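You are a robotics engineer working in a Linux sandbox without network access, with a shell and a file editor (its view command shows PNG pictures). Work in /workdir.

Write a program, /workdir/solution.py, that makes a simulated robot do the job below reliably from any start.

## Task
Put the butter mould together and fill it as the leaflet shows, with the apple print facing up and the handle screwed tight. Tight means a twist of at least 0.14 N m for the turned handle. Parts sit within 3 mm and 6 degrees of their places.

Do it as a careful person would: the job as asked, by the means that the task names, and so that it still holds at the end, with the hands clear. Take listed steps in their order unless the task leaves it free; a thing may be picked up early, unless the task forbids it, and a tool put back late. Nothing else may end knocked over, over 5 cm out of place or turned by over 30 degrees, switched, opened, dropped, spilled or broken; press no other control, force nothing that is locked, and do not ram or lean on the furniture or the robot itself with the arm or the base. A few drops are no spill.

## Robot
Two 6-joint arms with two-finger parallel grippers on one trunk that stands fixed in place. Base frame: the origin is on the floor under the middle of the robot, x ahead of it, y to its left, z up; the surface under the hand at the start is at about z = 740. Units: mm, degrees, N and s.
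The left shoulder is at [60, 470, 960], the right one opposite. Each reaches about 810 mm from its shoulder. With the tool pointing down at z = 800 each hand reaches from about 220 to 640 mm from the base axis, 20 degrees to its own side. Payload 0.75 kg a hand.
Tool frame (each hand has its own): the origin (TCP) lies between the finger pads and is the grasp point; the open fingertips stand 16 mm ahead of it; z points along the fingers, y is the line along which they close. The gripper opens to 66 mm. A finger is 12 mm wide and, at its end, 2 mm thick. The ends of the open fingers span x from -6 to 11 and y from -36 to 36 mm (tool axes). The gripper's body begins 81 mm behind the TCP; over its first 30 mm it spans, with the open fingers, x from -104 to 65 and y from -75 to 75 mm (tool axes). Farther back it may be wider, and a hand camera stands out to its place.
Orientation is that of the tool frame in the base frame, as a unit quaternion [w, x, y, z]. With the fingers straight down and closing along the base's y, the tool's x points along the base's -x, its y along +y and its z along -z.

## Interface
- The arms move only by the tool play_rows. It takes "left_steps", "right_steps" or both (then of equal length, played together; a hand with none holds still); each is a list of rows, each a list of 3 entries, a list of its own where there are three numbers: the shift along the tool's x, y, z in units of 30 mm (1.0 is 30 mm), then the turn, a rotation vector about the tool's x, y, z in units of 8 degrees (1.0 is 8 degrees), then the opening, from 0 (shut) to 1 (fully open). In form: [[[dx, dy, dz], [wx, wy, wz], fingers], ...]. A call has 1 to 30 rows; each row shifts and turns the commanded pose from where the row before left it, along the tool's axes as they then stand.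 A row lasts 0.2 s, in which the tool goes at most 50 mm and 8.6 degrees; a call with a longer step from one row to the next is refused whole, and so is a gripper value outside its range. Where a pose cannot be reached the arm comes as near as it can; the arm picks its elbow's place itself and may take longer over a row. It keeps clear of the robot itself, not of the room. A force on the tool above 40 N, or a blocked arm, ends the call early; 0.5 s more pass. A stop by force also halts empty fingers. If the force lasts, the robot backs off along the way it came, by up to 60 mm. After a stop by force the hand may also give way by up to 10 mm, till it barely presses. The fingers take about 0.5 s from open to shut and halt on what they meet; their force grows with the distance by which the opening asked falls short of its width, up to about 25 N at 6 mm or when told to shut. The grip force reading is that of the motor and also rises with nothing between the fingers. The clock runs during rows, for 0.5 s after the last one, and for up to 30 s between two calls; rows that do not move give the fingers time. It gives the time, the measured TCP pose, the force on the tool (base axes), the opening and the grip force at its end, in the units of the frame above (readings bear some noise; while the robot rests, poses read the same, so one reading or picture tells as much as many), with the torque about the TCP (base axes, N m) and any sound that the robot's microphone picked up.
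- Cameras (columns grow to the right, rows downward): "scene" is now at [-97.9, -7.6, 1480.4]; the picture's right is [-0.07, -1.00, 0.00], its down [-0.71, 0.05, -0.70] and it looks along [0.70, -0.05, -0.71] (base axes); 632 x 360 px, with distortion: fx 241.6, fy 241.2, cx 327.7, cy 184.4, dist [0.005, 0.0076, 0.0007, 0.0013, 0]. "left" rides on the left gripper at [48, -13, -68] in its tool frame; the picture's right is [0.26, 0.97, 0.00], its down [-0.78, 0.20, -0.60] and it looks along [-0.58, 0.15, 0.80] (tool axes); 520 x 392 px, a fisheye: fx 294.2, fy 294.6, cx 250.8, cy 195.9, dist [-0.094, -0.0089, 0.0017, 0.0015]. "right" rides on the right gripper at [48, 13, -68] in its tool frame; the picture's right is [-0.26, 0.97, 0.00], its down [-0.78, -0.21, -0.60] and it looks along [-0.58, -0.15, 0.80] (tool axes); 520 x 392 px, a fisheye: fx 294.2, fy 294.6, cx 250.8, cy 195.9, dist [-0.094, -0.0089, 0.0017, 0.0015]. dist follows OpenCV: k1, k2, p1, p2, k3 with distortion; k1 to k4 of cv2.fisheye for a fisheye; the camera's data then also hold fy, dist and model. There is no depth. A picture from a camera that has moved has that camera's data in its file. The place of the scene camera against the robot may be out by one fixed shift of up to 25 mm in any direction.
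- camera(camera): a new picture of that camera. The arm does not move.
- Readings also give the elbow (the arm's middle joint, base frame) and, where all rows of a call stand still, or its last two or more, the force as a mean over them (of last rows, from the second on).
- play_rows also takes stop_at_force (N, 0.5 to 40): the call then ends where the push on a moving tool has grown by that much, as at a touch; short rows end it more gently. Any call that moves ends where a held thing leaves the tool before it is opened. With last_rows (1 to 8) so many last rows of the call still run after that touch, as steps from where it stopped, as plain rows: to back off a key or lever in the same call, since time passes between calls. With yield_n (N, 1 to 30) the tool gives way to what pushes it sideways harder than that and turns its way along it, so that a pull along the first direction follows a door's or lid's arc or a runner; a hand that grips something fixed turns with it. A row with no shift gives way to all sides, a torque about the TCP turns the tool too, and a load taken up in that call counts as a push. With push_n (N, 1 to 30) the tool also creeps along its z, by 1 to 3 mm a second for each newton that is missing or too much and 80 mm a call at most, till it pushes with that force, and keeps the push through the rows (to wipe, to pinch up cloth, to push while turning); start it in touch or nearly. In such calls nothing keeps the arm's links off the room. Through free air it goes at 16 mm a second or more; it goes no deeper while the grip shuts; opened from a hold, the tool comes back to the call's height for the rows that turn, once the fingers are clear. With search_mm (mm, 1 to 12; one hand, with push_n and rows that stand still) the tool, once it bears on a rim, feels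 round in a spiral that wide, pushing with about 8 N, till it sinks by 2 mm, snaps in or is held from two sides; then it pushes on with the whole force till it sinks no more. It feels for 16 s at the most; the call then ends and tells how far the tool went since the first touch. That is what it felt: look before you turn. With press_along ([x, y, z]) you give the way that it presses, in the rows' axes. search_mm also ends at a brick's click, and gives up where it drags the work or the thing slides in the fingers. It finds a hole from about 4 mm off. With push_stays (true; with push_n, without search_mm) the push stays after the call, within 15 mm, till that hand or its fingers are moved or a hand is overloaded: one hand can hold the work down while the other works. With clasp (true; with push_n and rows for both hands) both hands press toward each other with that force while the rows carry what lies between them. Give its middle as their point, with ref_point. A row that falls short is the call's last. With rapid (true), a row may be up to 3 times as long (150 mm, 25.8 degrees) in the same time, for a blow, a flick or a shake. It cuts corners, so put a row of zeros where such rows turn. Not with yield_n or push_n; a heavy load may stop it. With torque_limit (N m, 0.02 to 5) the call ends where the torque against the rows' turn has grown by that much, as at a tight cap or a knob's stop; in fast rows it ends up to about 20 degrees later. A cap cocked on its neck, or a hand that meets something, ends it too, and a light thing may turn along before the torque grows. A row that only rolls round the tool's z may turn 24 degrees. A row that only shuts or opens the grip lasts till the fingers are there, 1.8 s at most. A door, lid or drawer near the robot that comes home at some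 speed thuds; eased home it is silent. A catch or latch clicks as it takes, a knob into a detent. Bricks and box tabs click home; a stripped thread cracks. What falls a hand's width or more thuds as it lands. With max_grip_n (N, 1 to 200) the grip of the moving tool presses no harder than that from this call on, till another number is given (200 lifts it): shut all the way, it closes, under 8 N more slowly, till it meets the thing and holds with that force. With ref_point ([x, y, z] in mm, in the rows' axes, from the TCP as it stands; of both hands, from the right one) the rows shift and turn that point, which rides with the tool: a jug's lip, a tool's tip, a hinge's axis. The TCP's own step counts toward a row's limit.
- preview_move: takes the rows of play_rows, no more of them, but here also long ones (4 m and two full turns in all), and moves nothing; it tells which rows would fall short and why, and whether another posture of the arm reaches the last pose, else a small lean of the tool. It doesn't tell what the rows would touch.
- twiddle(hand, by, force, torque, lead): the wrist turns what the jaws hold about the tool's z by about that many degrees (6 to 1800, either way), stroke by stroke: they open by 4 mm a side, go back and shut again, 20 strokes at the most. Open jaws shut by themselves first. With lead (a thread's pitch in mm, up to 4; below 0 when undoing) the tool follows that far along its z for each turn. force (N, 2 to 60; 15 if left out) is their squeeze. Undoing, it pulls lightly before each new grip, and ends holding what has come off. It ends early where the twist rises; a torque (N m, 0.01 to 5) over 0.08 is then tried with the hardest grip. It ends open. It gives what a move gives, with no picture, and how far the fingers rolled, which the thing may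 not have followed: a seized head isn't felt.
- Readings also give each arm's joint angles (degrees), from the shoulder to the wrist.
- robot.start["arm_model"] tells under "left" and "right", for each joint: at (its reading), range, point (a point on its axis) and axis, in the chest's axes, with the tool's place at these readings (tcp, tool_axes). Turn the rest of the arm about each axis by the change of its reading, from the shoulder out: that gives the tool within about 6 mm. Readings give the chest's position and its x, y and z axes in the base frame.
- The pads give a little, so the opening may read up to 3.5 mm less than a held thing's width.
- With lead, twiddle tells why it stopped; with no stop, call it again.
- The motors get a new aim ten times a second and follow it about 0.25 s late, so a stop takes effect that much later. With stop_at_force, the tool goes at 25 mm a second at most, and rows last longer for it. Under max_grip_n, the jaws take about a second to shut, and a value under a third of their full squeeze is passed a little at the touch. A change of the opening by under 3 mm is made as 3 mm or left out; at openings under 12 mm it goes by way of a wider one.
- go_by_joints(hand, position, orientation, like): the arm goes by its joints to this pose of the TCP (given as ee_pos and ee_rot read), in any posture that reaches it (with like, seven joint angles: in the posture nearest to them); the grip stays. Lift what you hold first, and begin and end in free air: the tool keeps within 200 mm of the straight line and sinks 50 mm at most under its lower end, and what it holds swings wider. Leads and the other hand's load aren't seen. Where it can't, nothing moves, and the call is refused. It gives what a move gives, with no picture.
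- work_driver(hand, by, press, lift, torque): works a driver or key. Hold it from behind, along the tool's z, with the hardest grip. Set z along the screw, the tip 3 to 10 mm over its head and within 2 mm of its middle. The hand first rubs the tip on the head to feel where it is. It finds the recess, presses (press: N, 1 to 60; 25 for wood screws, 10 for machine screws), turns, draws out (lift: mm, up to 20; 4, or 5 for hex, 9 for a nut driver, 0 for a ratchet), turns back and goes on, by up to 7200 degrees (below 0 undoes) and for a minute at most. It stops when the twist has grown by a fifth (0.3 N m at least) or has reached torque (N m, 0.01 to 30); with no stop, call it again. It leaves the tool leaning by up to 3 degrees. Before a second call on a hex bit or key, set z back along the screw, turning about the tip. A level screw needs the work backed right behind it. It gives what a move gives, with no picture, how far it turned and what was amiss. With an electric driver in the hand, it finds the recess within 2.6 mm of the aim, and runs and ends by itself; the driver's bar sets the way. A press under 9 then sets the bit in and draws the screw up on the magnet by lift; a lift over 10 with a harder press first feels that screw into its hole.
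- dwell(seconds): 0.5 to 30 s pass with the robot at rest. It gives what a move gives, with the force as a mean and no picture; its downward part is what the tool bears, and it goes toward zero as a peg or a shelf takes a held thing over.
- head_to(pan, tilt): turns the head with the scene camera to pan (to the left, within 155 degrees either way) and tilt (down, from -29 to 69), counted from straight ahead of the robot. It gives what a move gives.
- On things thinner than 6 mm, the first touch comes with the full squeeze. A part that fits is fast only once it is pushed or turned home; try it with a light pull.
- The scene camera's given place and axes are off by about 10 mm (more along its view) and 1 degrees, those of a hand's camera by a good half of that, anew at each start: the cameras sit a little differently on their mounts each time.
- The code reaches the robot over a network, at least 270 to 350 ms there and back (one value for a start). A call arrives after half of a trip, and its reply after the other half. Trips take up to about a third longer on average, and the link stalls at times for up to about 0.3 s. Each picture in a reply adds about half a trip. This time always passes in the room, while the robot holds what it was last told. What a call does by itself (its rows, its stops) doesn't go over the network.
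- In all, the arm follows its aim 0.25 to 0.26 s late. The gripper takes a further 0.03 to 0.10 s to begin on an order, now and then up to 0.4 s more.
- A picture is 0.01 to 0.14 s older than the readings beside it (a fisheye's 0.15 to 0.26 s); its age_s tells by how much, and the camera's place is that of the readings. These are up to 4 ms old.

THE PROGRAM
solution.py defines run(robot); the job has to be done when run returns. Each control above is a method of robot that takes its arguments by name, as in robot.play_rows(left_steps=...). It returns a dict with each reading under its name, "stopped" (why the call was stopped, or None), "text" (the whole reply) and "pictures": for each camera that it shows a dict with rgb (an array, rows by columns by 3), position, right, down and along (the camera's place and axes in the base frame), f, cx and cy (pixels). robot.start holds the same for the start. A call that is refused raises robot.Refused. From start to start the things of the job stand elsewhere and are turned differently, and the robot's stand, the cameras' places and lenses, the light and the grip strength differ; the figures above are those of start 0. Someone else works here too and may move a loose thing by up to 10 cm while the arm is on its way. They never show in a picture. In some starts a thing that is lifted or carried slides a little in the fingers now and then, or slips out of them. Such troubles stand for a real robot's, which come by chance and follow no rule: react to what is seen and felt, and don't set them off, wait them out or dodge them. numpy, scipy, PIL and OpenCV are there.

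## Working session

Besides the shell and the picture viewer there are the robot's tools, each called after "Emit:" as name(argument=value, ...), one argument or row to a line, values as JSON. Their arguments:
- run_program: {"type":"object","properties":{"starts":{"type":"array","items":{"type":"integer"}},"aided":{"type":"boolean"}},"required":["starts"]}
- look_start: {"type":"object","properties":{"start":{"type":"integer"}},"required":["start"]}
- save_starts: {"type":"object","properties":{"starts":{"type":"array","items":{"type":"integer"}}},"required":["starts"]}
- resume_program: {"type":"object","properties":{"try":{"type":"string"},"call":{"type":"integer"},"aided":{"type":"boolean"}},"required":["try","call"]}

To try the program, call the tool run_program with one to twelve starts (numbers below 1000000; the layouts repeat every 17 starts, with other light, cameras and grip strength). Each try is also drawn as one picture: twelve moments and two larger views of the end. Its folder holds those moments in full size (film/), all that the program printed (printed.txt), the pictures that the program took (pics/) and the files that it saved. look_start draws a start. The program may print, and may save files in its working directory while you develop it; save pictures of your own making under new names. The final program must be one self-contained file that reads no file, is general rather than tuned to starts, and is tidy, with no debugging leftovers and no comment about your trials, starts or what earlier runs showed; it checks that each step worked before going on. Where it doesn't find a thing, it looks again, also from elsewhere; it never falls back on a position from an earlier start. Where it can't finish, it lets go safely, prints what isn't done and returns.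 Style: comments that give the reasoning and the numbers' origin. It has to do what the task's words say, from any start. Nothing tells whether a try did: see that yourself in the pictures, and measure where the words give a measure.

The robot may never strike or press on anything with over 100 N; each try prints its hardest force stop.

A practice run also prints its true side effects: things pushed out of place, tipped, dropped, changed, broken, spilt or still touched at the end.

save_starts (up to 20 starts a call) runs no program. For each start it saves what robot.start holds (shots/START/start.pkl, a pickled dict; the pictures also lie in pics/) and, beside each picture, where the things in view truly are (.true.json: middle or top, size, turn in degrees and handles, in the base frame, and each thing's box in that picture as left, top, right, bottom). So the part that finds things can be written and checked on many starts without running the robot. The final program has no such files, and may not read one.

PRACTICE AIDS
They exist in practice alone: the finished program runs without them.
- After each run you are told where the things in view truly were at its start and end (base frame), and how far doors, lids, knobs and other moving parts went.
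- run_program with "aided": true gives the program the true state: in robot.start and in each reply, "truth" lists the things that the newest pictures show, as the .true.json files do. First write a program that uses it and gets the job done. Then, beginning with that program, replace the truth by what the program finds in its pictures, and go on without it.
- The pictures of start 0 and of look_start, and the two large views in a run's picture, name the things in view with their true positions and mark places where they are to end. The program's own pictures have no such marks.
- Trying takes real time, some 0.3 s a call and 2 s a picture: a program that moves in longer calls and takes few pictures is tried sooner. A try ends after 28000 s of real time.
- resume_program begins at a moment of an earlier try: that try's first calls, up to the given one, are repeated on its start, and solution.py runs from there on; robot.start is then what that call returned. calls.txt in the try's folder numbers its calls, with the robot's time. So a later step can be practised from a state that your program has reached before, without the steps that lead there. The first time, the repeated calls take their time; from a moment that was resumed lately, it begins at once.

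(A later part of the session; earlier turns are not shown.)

View /workdir/runs/053_start183/film.png

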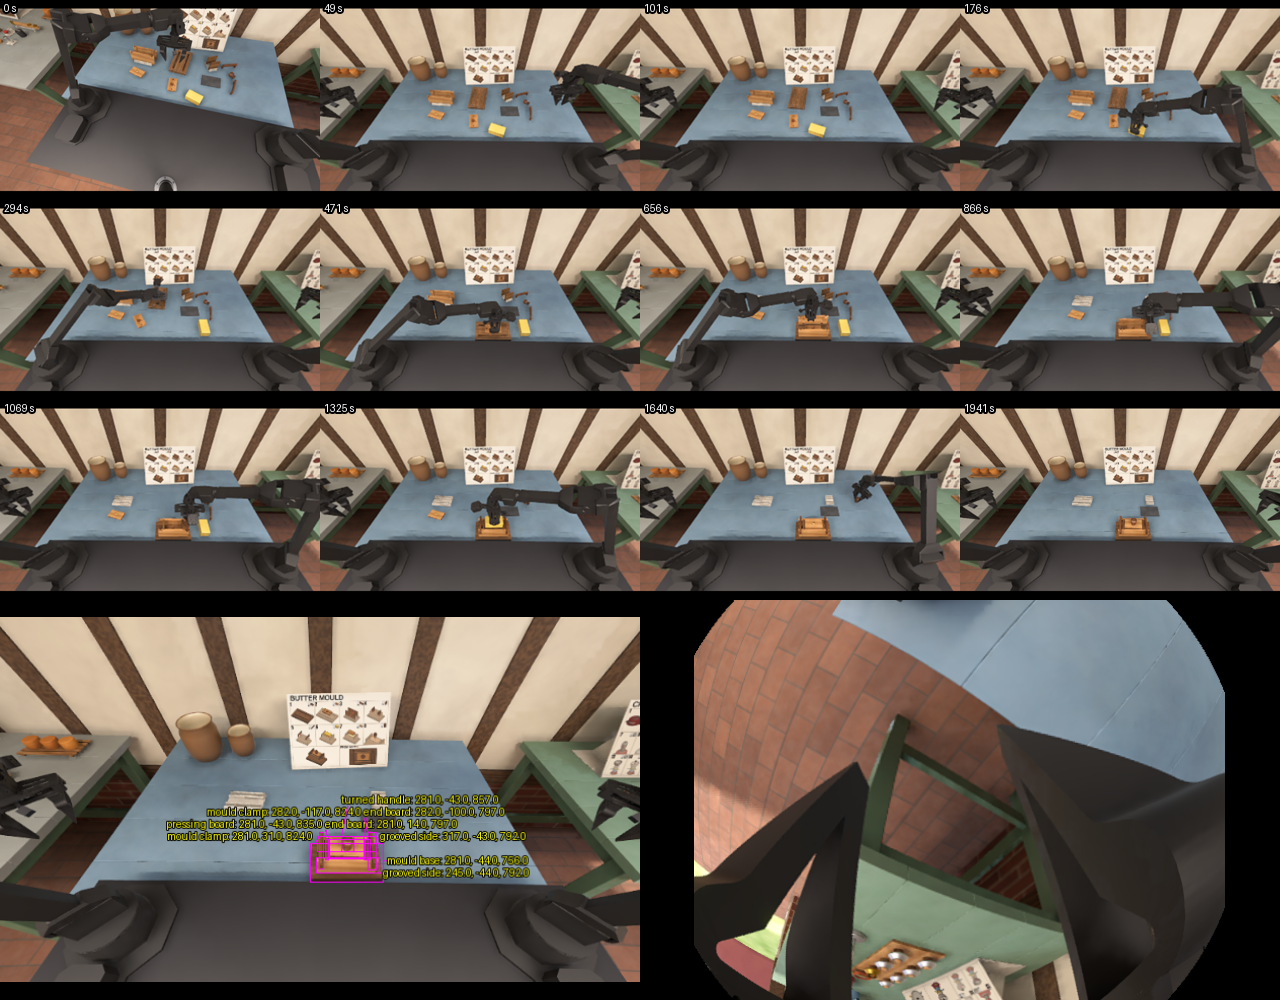

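View /workdir/runs/053_start184/film.png

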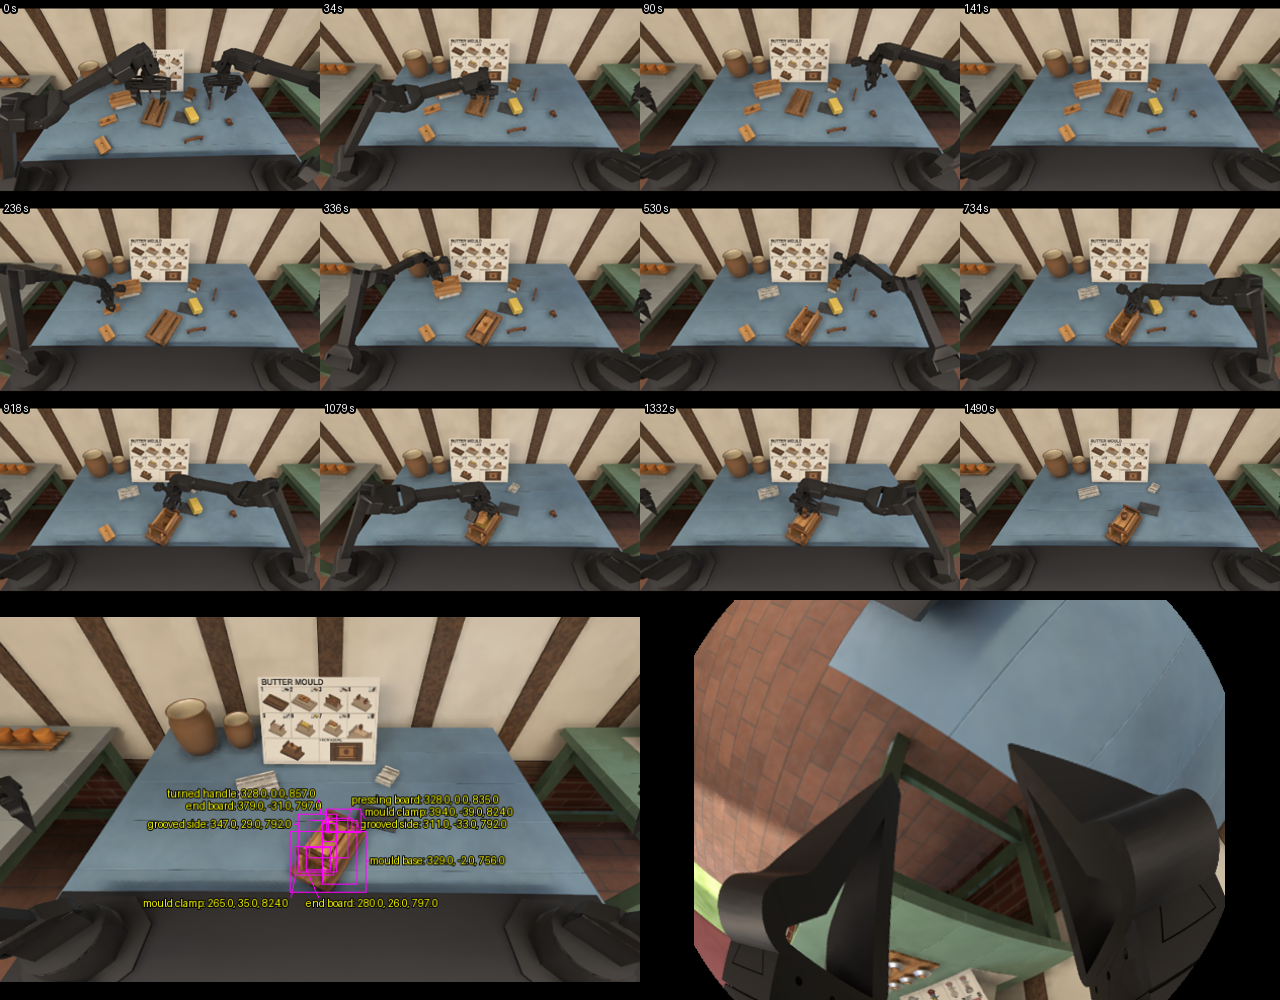

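```bash
cd /workdir/runs; ls 053_start183; head -5 053_start183/calls.txt | cut -c1-250; grep -n -i "stop\|force" 053_start183/calls.txt | cut -c1-220 | head -20; for d in 053_*; do echo $d $(grep -c -i "thud" $d/calls.txt) $(grep -c -i "left the\|leaves\|slip" $d/calls.txt); done
```

```text
calls.txt
film
film.png
pics
printed.txt
solution.py
1 1.5 s head_to
2 7.5 s play_rows
3 10.2 s play_rows
4 10.5 s camera
5 15.3 s play_rows
053_start178 0 0
053_start179 0 0
053_start180 0 0
053_start182 0 0
053_start183 0 0
053_start184 0 0
053_start185 0 0
053_start186 0 0
053_start187 0 0
053_start188 0 0
053_start189 0 0
```

```bash
cd /workdir; sed -n 1,480p solution.py
```

```text
"""Puts the butter mould together in the leaflet's order, fills it and screws its handle tight.

The parts are known as solid shapes and are found by fitting their edges to the cameras' pictures. The arms
read some degrees off, so each part is steered to its seat by pictures that show it and the mould together.
What to do next is decided from what is on the table now: a part that was moved, or that slipped, is looked
for again, and one that is hard to reach is first brought nearer.
"""

import collections
import contextlib
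import functools
import itertools
import re

import cv2
import numpy as np
from numpy.linalg import inv, norm
from scipy.spatial.transform import Rotation

TABLE = 740.0  # height of the work top; all lengths are in mm, all angles in degrees


class Trouble(Exception):
    """A step could not be done as planned."""


# ------------------------------------------------------------------ geometry

def pose(R=None, p=None):
    T = np.eye(4)
    if R is not None:
        T[:3, :3] = R
    if p is not None:
        T[:3, 3] = p
    return T


def turn(x=0.0, y=0.0, z=0.0):
    """The pose turned by the rotation vector (x, y, z)."""
    return pose(cv2.Rodrigues(np.radians([x, y, z], dtype=float))[0])


def shift(x=0.0, y=0.0, z=0.0):
    return pose(None, (x, y, z))


def step(v):
    """The pose given by three shifts and a rotation vector."""
    return shift(*v[:3]) @ turn(*v[3:])


def unstep(T):
    return np.r_[T[:3, 3], Rotation.from_matrix(T[:3, :3]).as_rotvec(degrees=True)]


def apply(T, P):
    return np.asarray(P, float) @ T[:3, :3].T + T[:3, 3]


def adjoint(T):
    """Takes a small step in the axes of T to the same step in the axes that T is given in."""
    R, A = T[:3, :3], np.zeros((6, 6))
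    A[:3, :3] = A[3:, 3:] = R
    A[:3, 3:] = np.radians(np.cross(T[:3, 3], R.T).T)
    return A


def unit(v):
    return v / (norm(v, axis=-1, keepdims=True) + 1e-12)


def heading(v):
    return float(np.degrees(np.arctan2(v[1], v[0])))


def wrap(angle):
    return (angle + 180.0) % 360.0 - 180.0


def flat(x, y, yaw, height=0.0):
    """The pose of a thing that stands level, so high above the table."""
    return shift(x, y, TABLE + height) @ turn(z=yaw)


def ramp(value, low, high):
    return np.clip((value - low) / (high - low), 0.0, 1.0)


DOWN = turn(y=180)  # the tool pointing down, its camera on the side of -x

# ---------------------------------------------------------------- kinematics
# Link lengths and joint ranges are those of robot.start["arm_model"]. The left arm mirrors
# the right one in the signs of its readings only, so both use the same formulae here.

SHOULDER = {"left": np.array([60.0, 470.0, 960.0]), "right": np.array([60.0, -470.0, 960.0])}
UPPER_ARM, FOREARM, WRIST_TO_TCP, ELBOW_KINK = 305.85, 300.0, 199.73, 11.227
# Inside the ranges, and clear of the straight elbow and the straight wrist.
JOINT_LOW = np.array([-150.0, -90.0, 20.0, -120.0, 12.0, -172.0])
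JOINT_HIGH = np.array([150.0, 69.5, 160.0, 120.0, 124.0, 172.0])
JOINT_MARGIN = np.array([30.0, 15.0, 35.0, 30.0, 25.0, 25.0])  # nearer to a limit than this, work gets awkward


def chain(side, q):
    """The tool's pose, and a point and the direction of each joint's axis."""
    waist = shift(*SHOULDER[side]) @ turn(z=q[0])
    elbow = waist @ turn(y=q[1] + ELBOW_KINK) @ shift(z=UPPER_ARM)
    wrist = elbow @ turn(y=q[2] - ELBOW_KINK) @ shift(z=FOREARM) @ turn(z=q[3])
    tool = wrist @ turn(y=q[4]) @ turn(z=q[5]) @ shift(z=WRIST_TO_TCP)
    points = np.array([T[:3, 3] for T in (waist, waist, elbow, wrist, wrist, wrist)])
    axes = np.array([waist[:3, 2], waist[:3, 1], waist[:3, 1], wrist[:3, 2], wrist[:3, 1], tool[:3, 2]])
    return tool, points, axes


def solve_joints(side, T):
    """Joint angles (elbow up) for one tool pose or a stack of them; too far gives a straight elbow."""
    R = T[..., :3, :3]
    w = T[..., :3, 3] - WRIST_TO_TCP * R[..., 2] - SHOULDER[side]
    waist = np.arctan2(w[..., 1], w[..., 0])
    bend = np.arccos(np.clip(((w * w).sum(-1) - UPPER_ARM ** 2 - FOREARM ** 2) / (2 * UPPER_ARM * FOREARM), -1, 1))
    lean = (np.arctan2(np.hypot(w[..., 0], w[..., 1]), w[..., 2])
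            - np.arctan2(FOREARM * np.sin(bend), UPPER_ARM + FOREARM * np.cos(bend)))
    x, y, z = np.moveaxis(R, (-2, -1), (0, 1))  # the tool's axes are turned back into the forearm's
    x, y = np.cos(waist) * x + np.sin(waist) * y, np.cos(waist) * y - np.sin(waist) * x
    x, z = np.cos(lean + bend) * x - np.sin(lean + bend) * z, np.cos(lean + bend) * z + np.sin(lean + bend) * x
    wrist = np.arctan2(y[2], x[2]), np.arccos(np.clip(z[2], -1, 1)), np.arctan2(z[1], -z[0])
    return np.degrees(np.stack([waist, lean, bend, *wrist], -1)) + [0, -ELBOW_KINK, ELBOW_KINK, 0, 0, 0]


def joint_room(q):
    """How far the tightest joint is from its limit, in margins; below zero the pose is out of reach."""
    return (np.minimum(q - JOINT_LOW, JOINT_HIGH - q) / JOINT_MARGIN).min(-1)


# -------------------------------------------------------------------- shapes

class Shape:
    """A solid made of boxes (x0, x1, y0, y1, z0, z1) and turned pieces (x, y, [(z, radius), ...]).

    It keeps points along its edges, each with its piece of the edge (a vector) and the normals of the two
    faces that meet there. Rings (x, y, z, radius) are circles that show on a top face.
    chamfer(x, y, z) gives the size of the chamfer on the outer edge at that place. inner is how much
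    an edge within the outline counts against the outline itself: little where the edges are rounded.
    """

    def __init__(self, colour, boxes=(), turned=(), rings=(), chamfer=lambda x, y, z: 0.0, inner=0.5):
        self.colour, self.inner = colour, inner
        self.boxes = np.array([[b[0::2], b[1::2]] for b in boxes], float).reshape(-1, 2, 3)
        self.turned = [(np.array([x, y], float), np.array(profile, float)) for x, y, profile in turned]
        blocks = [[[*(c - p[:, 1].max()), p[0, 0]], [*(c + p[:, 1].max()), p[-1, 0]]] for c, p in self.turned]
        self.blocks = np.concatenate([self.boxes, np.reshape(blocks, (-1, 2, 3))])
        self.low, self.high = self.blocks[:, 0].min(0), self.blocks[:, 1].max(0)
        self.middle, self.radius = (self.low + self.high) / 2, norm(self.high - self.low) / 2
        edges = [e for box in self.boxes for e in self._box_edges(box, chamfer)]
        for centre, profile in self.turned:
            line = np.vstack([[profile[0, 0], 0], profile, [profile[-1, 0], 0]])
            normals = unit(np.diff(line, axis=0)[:, ::-1] * [-1, 1])
            edges += [self._ring(*centre, z, r, a, b) for (z, r), a, b in zip(profile, normals, normals[1:])]
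        edges += [self._ring(*ring, (1, 0), (1, 0)) for ring in rings]
        self.edge = np.concatenate([np.full(len(e[0]), i) for i, e in enumerate(edges)])
        self.points, self.along, self.face_a, self.face_b, self.convex = map(np.concatenate, zip(*edges))
        self.skin = self._skin()

    def _box_edges(self, box, chamfer):
        signs = np.array([(1, 1), (1, -1), (-1, 1), (-1, -1)])
        for axis, i, j in itertools.product(range(3), (0, 1), (0, 1)):
            d, u, v = np.roll(np.eye(3), -axis, axis=0)
            length = (box[1] - box[0]) @ d - 2
            # Short edges fix a board's place along its length, so their points lie closer.
            n = max(int(length / 3.7) + 1, min(int(length / 1.1), 8))
            P = np.outer(box[0] @ d + 1 + length * (np.arange(n) + 0.5) / n, d) + box[i] * u + box[j] * v
            # Of the four quarters round a real edge, one (convex) or three (concave) are solid.
            solid = np.stack([self._in_boxes(P + 0.2 * (s * u + t * v)) for s, t in signs], 1)
            P, solid = P[solid.sum(1) % 2 == 1], solid[solid.sum(1) % 2 == 1]
            convex = solid.sum(1) == 1
            out = np.where(convex[:, None], -signs[solid.argmax(1)], signs[solid.argmin(1)])
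            a, b, d = out[:, :1] * u, out[:, 1:] * v, np.tile(d * length / n, (len(P), 1))
            size = (chamfer(*P.T) * convex)[:, None]
            cut, slant = size[:, 0] > 0, unit(a + b)
            yield P - size * b, d, a, np.where(cut[:, None], slant, b), convex
            yield [column[cut] for column in (P - size * a, d, slant, b, convex)]

    @staticmethod
    def _ring(x, y, z, radius, normal_a, normal_b):
        n = 24 if radius > 8 else 12
        angle = np.arange(n) * 2 * np.pi / n
        out, up = np.c_[np.cos(angle), np.sin(angle), np.zeros(n)], np.array([0.0, 0.0, 1.0])
        a, b = (rise * up + outward * out for rise, outward in (normal_a, normal_b))
        return [x, y, z] + radius * out, np.cross(up, out) * radius * 2 * np.pi / n, a, b, np.ones(n, bool)

    def _in_boxes(self, P):
        return ((P[:, None] > self.boxes[:, 0]) & (P[:, None] < self.boxes[:, 1])).all(2).any(1)

    def _skin(self):
        """Points spread through the solid, a little under its surface, for colour and clearance tests."""
        grids = [np.stack(np.meshgrid(*(np.linspace(a + 2, b - 2, int((b - a) / 12) + 2) for a, b in box.T)), -1)
                 for box in self.boxes]
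        for centre, profile in self.turned:
            for z in np.linspace(profile[0, 0] + 2, profile[-1, 0] - 2, 5):
                grids.append(self._ring(*centre, z, np.interp(z, *profile.T) - 2, (0, 1), (0, 1))[0])
        return np.vstack([g.reshape(-1, 3) for g in grids])

    def outline(self, eye):
        """Edge points that face the eye: place, piece of edge, outward direction (on the silhouette), edge number."""
        view = eye - self.points
        sees_a, sees_b = (self.face_a * view).sum(1) > 0, (self.face_b * view).sum(1) > 0
        out = unit(np.cross(self.along, view))
        out *= (np.sign((out * (self.face_a + self.face_b)).sum(1)) * (sees_a != sees_b))[:, None]
        keep = np.where(self.convex, sees_a | sees_b, sees_a & sees_b) & ((sees_a != sees_b) | (self.inner > 0))
        parts = [(self.points[keep], self.along[keep], out[keep], self.edge[keep])]
        for centre, profile in self.turned:
            for (z0, r0), (z1, r1) in zip(profile, profile[1:]):
                slope, t = (r1 - r0) / (z1 - z0), np.array([[0.2], [0.5], [0.8]])
                grazing = (r0 + slope * (eye[2] - z0)) / norm(eye[:2] - centre)
                for sign in (1, -1) if abs(grazing) < 1 else ():
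                    angle = np.radians(heading(eye[:2] - centre)) + sign * np.arccos(grazing)
                    u = np.array([np.cos(angle), np.sin(angle)])
                    parts.append((np.c_[centre + (r0 + (r1 - r0) * t) * u, z0 + (z1 - z0) * t],
                                  np.tile(np.r_[slope * u, 1] * (z1 - z0) / 3, (3, 1)),
                                  np.tile(unit(np.r_[u, -slope]), (3, 1)), np.full(3, self.edge[-1] + len(parts))))
        return [np.concatenate(column) for column in zip(*parts)]

    def hides(self, eye, P):
        """Which of the points lie behind the solid, seen from the eye."""
        far = norm(P - eye, axis=1)
        ray = (P - eye) / far[:, None] + 1e-9
        thin = 0.2  # lets the solid's own silhouette through
        a, b = ((corner - eye) / ray[:, None] for corner in (self.blocks[:, 0] + thin, self.blocks[:, 1] - thin))
        enter, leave = np.minimum(a, b).max(2), np.minimum(np.maximum(a, b).min(2), far[:, None] - 2.5)
        hit = (enter < leave) & (leave > 0)
        for k, (centre, profile) in enumerate(self.turned, len(self.boxes)):
            i = np.nonzero(hit[:, k])[0]
            Q = eye + ray[i] * np.linspace(enter[i, k], leave[i, k], 16)[..., None]
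            inside = norm(Q[..., :2] - centre, axis=-1) < np.interp(Q[..., 2], *profile.T) - 0.3
            hit[i, k] = inside.any(0)
        return hit.any(1)

    def distance(self, P):
        """Distance of each point from the solid, below zero inside it."""
        d = np.maximum(self.blocks[:, 0] - P[..., None, :], P[..., None, :] - self.blocks[:, 1])
        return (norm(np.maximum(d, 0), axis=-1) + np.minimum(d.max(-1), 0)).min(-1)


def both(*boxes, axis):
    """The boxes and their mirror images along x (axis 0) or y (axis 1)."""
    i = 2 * axis
    return [c for b in boxes for c in (b, (*b[:i], -b[i + 1], -b[i], *b[i + 2:]))]


def rack(length, width, slot, gap):
    """A plate with two slots, each between two rails."""
    rails = [(-length, length, y - 3, y + 3, 8, 18.7) for y in (slot - gap - 3, slot + gap + 3)]
    return Shape("grey", [(-length, length, -width, width, 0, 8)] + both(*rails, axis=1))


# Sizes measured in close pictures. Each origin is the middle of the part's foot; the bottom
# edges are eased, so they show 1 mm above it. A side's grooves face its +y.
SHAPES = {
    "base": Shape("wood", [(-108, 108, -61.7, 61.7, 1, 13.7), (-89.3, 89.3, -29.1, 29.1, 13.7, 23.3)]
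                  + both((-89.3, 89.3, 42.5, 61.7, 13.7, 23.3), axis=1)
                  + both((89.3, 108, -61.7, 61.7, 13.7, 23.3), axis=0),
                  [(x, 0, [(23.3, 3.8), (31.7, 3.8), (33, 2.5)]) for x in (-39.1, 39.1)],
                  chamfer=lambda x, y, z: 0.8 * (abs(x) < 100) * (abs(y) < 50) * (z > 23)),
    "print": Shape("wood", [(-50.1, 50.1, -28.6, 28.6, 1, 12.3)], rings=[(x, 0, 12.3, 5.0) for x in (-39, 39)]),
    "side": Shape("wood", [(-51.25, 51.25, -6, 6, 1, 76)]
                  + both((51.25, 62.5, -6, 2.05, 1, 76), (62.5, 68.7, -6, 6, 1, 76), (68.7, 80, -6, 6, 1, 69.1),
                         (80, 88.2, -6, 6, 1, 76), axis=0),
                  chamfer=lambda x, y, z: 1.1 * (z > 75.5)
                  * np.where(abs(x) < 51.3, y > 2.1, (abs(y) < 5.6) * (abs(abs(x) - 74) < 8))),
    "end": Shape("wood", [(-5, 5, -33, 33, 1, 65.5)], chamfer=lambda x, y, z: 0.7 * (z > 65)),
    "clamp": Shape("wood", [(-5, 5, -52.2, 52.2, 18.2, 36.4)] + both((-5, 5, 42.6, 52.2, 1, 18.2), axis=1),
                   chamfer=lambda x, y, z: 1.5 * (z > 36)),
    "butter": Shape("butter", [(-48.9, 48.9, -26.75, 26.75, 0, 44)], chamfer=lambda x, y, z: 1.6, inner=0),
    "held butter": Shape("butter", [(-49, 49, -26.2, 26.2, 0, 44)], chamfer=lambda x, y, z: 1.6, inner=0),  # it gives
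    "press": Shape("wood", [(-50.3, 50.3, -28.3, 28.3, 1, 15.5)], [(0, 0, [(15.5, 3.8), (29.2, 3.8), (30, 3)])]),
    "handle": Shape("wood", turned=[(0, 0, [(0, 12.8), (4, 12.8), (10, 9.9), (14.7, 9.9),
                                            (22.4, 16.7), (36.9, 16.7), (42, 10.1)])], inner=0.1),
    "slate": Shape("grey", [(-65, 65, -42, 42, 0, 7)]),
    "long rack": rack(70, 44, 28.2, 7.3),
    "short rack": rack(30, 41, 26.3, 6.3),
}


class Fingers:
    """The two fingers at one opening, as the hand's own camera sees them (measured in its pictures)."""

    colour, inner = "dark", 0.0
    middle, radius = np.zeros(3), 40.0
    # Corners of one finger: x, distance outward from the pad's face, z.
    TIP = [(-1.3, -0.1, 16.0), (8.3, 0.0, 16.2), (8.3, 1.9, 16.4), (-1.3, 1.9, 16.0)]
    WAIST = [(-17.5, 4.2, -30.0), (15.0, 4.2, -30.0), (17.8, 21.5, -30.0), (-17.5, 21.5, -30.0)]
    ROOT = [(-32.0, 8.0, -72.0), (24.0, 8.0, -72.0), (26.0, 40.0, -72.0), (-32.0, 40.0, -72.0)]

    def __init__(self, width):
        self.width = width
        self.corners = [(np.array([self.TIP, self.WAIST, self.ROOT]) + [0, width / 2, 0]) * [1, s, 1] for s in (1, -1)]
        self.skin = np.vstack([np.linspace(tip.mean(0), waist.mean(0), 12)[1:] for tip, waist, _ in self.corners])

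    def outline(self, eye):
        parts = []
        for tip, waist, _ in self.corners:
            for a, b, n in ((tip[0], waist[0], 16), (tip[0], tip[1], 3), (tip[2], (tip[2] + 2 * waist[2]) / 3, 16)):
                P = np.linspace(a, b, n + 3)[2:-1]
                out = unit(np.cross(b - a, eye - P))
                out *= np.sign((out * (P - (tip.mean(0) + waist.mean(0)) / 2)).sum(1))[:, None]
                parts.append((P, np.tile((b - a) / n, (n, 1)), out, np.full(n, len(parts))))
        return [np.concatenate(column) for column in zip(*parts)]

    def hulls(self):
        """Points along the edges of each finger's two convex pieces."""
        return [np.linspace(c[i], c[i + 1], 6).reshape(-1, 3) for c in self.corners for i in (0, 1)]


# ------------------------------------------------------------------ pictures

def white_balance(rgb):
    """Gains that take a camera's colour cast out: they give the table, the bluest thing in view, its usual colour."""
    pixels = cv2.GaussianBlur(np.asarray(rgb, np.float32), (0, 0), 1.5).reshape(-1, 3) + 1
    pixels = pixels[(pixels.sum(1) > 0.4 * np.percentile(pixels.sum(1), 75)) & (pixels.max(1) < 250)]
    redness = pixels[:, 0] / pixels[:, 2]
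    table = pixels[redness < 1.1 * np.percentile(redness, 5)]
    return np.float32([0.87, 1.0, 1.07] / np.median(table / table[:, 1:2], 0))


class Picture:
    """One camera picture with its lens model and the colour maps that the search works on."""

    def __init__(self, data, gains, arm=None):
        self.arm, self.joints = arm, arm and arm.q.copy()
        self.focal, self.centre = np.array([data["f"], data["fy"]]), np.array([data["cx"], data["cy"]])
        self.lens, self.fisheye = data["dist"], data["model"] == "fisheye"
        rgb = cv2.GaussianBlur(np.asarray(data["rgb"], np.float32) * gains, (0, 0), 0.6)
        r, g, b = cv2.split(rgb)
        self.size, bright = np.array(r.shape[::-1]), np.maximum(np.maximum(r, g), b)
        self.blocked = bright < 6  # the black corners of a fisheye; the robot is added later
        # Warmth is counted from the blue table's own, which varies with the light: then slate
        # shows 0.12, the racks 0.19, wood and butter over 0.28. Green tells butter from wood.
        warmth, green = (r - b) / (r + b + 20), (g - b) / np.maximum(r - b, 10)
        blue = warmth[warmth < -0.04]
        warmth = warmth - (np.median(blue) if blue.size > 0.03 * r.size else -0.11)
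        table, warm, yellow = 1 - ramp(warmth, 0.03, 0.08), ramp(warmth, 0.17, 0.3), ramp(green, 0.57, 0.68)
        maps = {"wood": warm * (1 - yellow), "butter": warm * yellow, "table": table,
                "grey": (1 - table) * (1 - ramp(warmth, 0.22, 0.34)),
                "dark": (1 - warm) * (1 - ramp(bright / np.percentile(bright, 75), 0.4, 0.65)),
                "shade": np.log((r + g + b) / 3 + 12) * 3, "rgb": rgb}
        self.maps = {name: np.float16(image) for name, image in maps.items()}  # a survey keeps some twenty pictures

    def project(self, P):
        """Pixels of points given in the camera's axes (OpenCV's two lens models)."""
        k, xy = self.lens, P[..., :2]
        if self.fisheye:
            r = np.hypot(P[..., 0], P[..., 1]) + 1e-9
            angle = np.minimum(np.arctan2(r, P[..., 2]), 1.4)
            xy = xy * (angle * np.polyval([*k[3::-1], 1], angle ** 2) / r)[..., None]
        else:
            xy = xy / np.maximum(P[..., 2:], 1.0)
            r = np.minimum((xy * xy).sum(-1, keepdims=True), 9.0)
            xy = xy * (1 + r * (k[0] + r * k[1]) + 2 * (xy @ [k[3], k[2]])[..., None]) + r * [k[3], k[2]]
        return xy * self.focal + self.centre

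    def sample(self, image, uv):
        """The image's values at pixels of shape (..., n, 2); zero outside it."""
        grid = uv.reshape(-1, uv.shape[-2], 2).astype(np.float32)
        values = cv2.remap(np.asarray(image, np.float32), grid, None, cv2.INTER_LINEAR)
        return values.reshape(uv.shape[:-1] + image.shape[2:])

    def clear(self, uv):
        """Which pixels lie well inside the picture and are not covered by the robot."""
        i = np.clip(uv, 0, self.size - 1).astype(int)
        return ((uv > 5) & (uv < self.size - 6)).all(-1) & ~self.blocked[i[..., 1], i[..., 0]]

    def slope(self, name, blur):
        """Gradient of a colour map, scaled so that a full step gives 1 at any blur."""
        gy, gx = np.gradient(cv2.GaussianBlur(self.maps[name].astype(np.float32), (0, 0), blur))
        return np.dstack([gx, gy]) * np.float32(2.5 * np.hypot(blur, 0.8))

    def steepness(self, name, blur, uv, normal):
        """How steeply a colour map rises along the normals at the pixels."""
        return (self.sample(self.slope(name, blur), uv) * normal).sum(-1)

    def find_edges(self, uv, normal, spread):
        """How far along each normal the likeliest edge lies, in pixels, and how sure it is (0 to 1)."""
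        k = np.arange(-int(2.5 * spread) - 2.5, int(2.5 * spread) + 2.6, 0.5)
        lines = uv[:, None] + k[:, None] * normal[:, None]
        along = (normal[:, ::-1] * [1, -1])[:, None]
        colours = self.sample(self.maps["rgb"], np.array([lines + j * along for j in (-1.5, -0.5, 0.5, 1.5)])).mean(0)
        change = norm(colours[:, 3:] - colours[:, :-3], axis=2)
        contrast = change / (norm(colours[:, 3:] + colours[:, :-3], axis=2) / 2 + 30)
        before, here, after = change[:, :-2], change[:, 1:-1], change[:, 2:]
        contrast, k = contrast[:, 1:-1], k[2:-3] + 0.25
        sure = (here >= before) & (here > after) & (contrast > 0.025)  # 2.5 % is above the grain
        sure = sure * contrast ** 2 / (contrast ** 2 + 0.06 ** 2)
        best = np.arange(len(uv)), (sure * np.exp(-0.5 * (k / spread) ** 2)).argmax(1)
        vertex = 0.25 * (before - after)[best] / np.minimum((before - 2 * here + after)[best], -1e-6)
        return k[best[1]] + np.clip(vertex, -0.25, 0.25), sure[best]


class Sighting:
    """The edges of a shape that a picture should show when the shape has pose T in the camera's axes."""

    def __init__(self, picture, shape, T, others=()):
        self.picture, self.shape = picture, shape
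        columns = shape.outline(inv(T)[:3, 3])
        P = apply(T, np.vstack([columns[0], shape.skin]))
        seen = picture.clear(picture.project(P)) & (P[:, 2] > 0.35 * norm(P, axis=1))
        n = len(columns[0])
        for other, U in others:
            i = np.nonzero(seen[:n] if other is shape and U is T else seen)[0]
            seen[i] = ~other.hides(inv(U)[:3, 3], apply(inv(U), P[i]))
        self.points, self.along, self.out, self.edge = (c[seen[:n]] for c in columns)
        # Points less than 4 pixels apart tell the same.
        start, end = (picture.project(apply(T, P)) for P in (self.points, self.points + self.along))
        self.weight = np.where(self.out.any(1), 1.0, shape.inner) * np.minimum(norm(end - start, axis=1) / 4, 1)
        self.skin, self.in_view = shape.skin[seen[n:]], seen[n:].mean()

    def linearise(self, T):
        """Pixels and normals of the edge points, and how the pixels move with a small step of T."""
        P, R, project = apply(T, self.points), T[:3, :3], self.picture.project
        uv = project(P)
        move = np.stack([(project(P + 0.01 * R[:, i]) - uv) / 0.01 for i in range(3)], -1)
        normal = unit(np.einsum("nij,nj->ni", move, self.along))[:, ::-1] * [1, -1]
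        normal *= np.where(np.einsum("ni,nij,nj->n", normal, move, self.out) < 0, -1, 1)[:, None]
        return uv, normal, np.concatenate([move, np.radians(np.cross(self.points[:, None], move))], -1)

    def search(self, T, cov, random, by_colour):
        """The step from T, drawn from its covariance, that lays the edges best on the picture's.

        Against the table the part's colour leads it best; wood on wood shows in shade only.
        """
        picture, colour = self.picture, self.shape.colour
        values, vectors = np.linalg.eigh(cov)
        root, x = vectors * np.sqrt(np.maximum(values, 0)), np.zeros(6)
        pick = np.argsort(random.random(len(self.points)) / self.weight)[:160]
        rim = self.out[pick].any(1)
        _, normal, J = (c[pick] for c in self.linearise(T))
        spread = np.sqrt(((J @ root) ** 2).sum((1, 2)).mean())
        draws = random.normal(size=(int(np.clip(150 * spread, 300, 2500)) * (1 if by_colour else 2), 6)) * 1.2
        for blur in [b for b in ((8, 4, 2) if by_colour else (2,)) if b < 0.6 * spread] + [2, 1, 1, 1]:
            steps = draws @ root.T
            R = Rotation.from_rotvec(steps[:, 3:], degrees=True).as_matrix()
            uv = picture.project(apply(T, self.points[pick] @ R.transpose(0, 2, 1) + steps[:, None, :3]))
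            # Across the silhouette the part's colour has to end; inner edges only change in shade.
            score = np.clip(-picture.steepness(colour, blur, uv, normal), -0.3, 0.8) * rim * by_colour
            if blur <= 2:
                score = score + 0.6 * np.tanh(2 * np.abs(picture.steepness("shade", blur, uv, normal)))
            cost = 0.004 * (draws ** 2).sum(1) - np.average(score, 1, np.sqrt(self.weight[pick]))
            elite = draws[np.argsort(cost)[:20]]
            x = root @ elite[0]
            scatter = (random.normal(size=(280, 20)) @ (elite - elite.mean(0))) / 7
            draws = np.vstack([elite, elite[random.integers(10, size=280)] + scatter
                               + random.normal(size=(280, 6)) * 0.3 * blur / max(spread, 1)])
        return x

    def refine(self, T, cov, x):
        """Gauss-Newton from step x. Gives the step, the picture's information on it and the share of edges found."""
        for spread in (2.0, 1.4, 1.0, 1.0):
            uv, normal, J = self.linearise(T @ step(x))
            J = np.einsum("ni,nij->nj", normal, J)
            offset, sure = self.picture.find_edges(uv, normal, spread)
            if self.shape.colour == "butter":
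                # Its rounded edges shade off within the outline; the outline is where the yellow ends.
                outside = uv + (offset + 3)[None, :, None] * normal
                sure *= 1 - self.picture.sample(self.picture.maps["butter"], outside)[0]
            offset = offset + J @ x
            for _ in range(3):
                miss = offset - J @ x
                weight = sure / (1 + (miss / (0.6 * spread)) ** 2) ** 2 * self.weight
                # An edge's points share its error (0.3 pixel), so a long edge counts little more than a short one.
                weight /= 0.3 ** 2 * (2 + 0.5 * np.bincount(self.edge, weight)[self.edge])
                information, pull = J.T @ (J * weight[:, None]), J.T @ (weight * offset)
                x = cov @ np.linalg.solve(np.eye(6) + information @ cov, pull)
        found = np.minimum(2 * sure, 1) * (np.abs(offset - J @ x) < 1.1)
        share = np.average(found, weights=self.weight)
        return x, information, pull, share * ramp(self.colour_share(T @ step(x)), 0.2, 0.7)

    def colour_share(self, T):
        """The share of the part's surface that shows its colour."""
        uv = self.picture.project(apply(T, self.skin))
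        return self.picture.sample(self.picture.maps[self.shape.colour], uv[None]).mean() if len(uv) else 1.0
```

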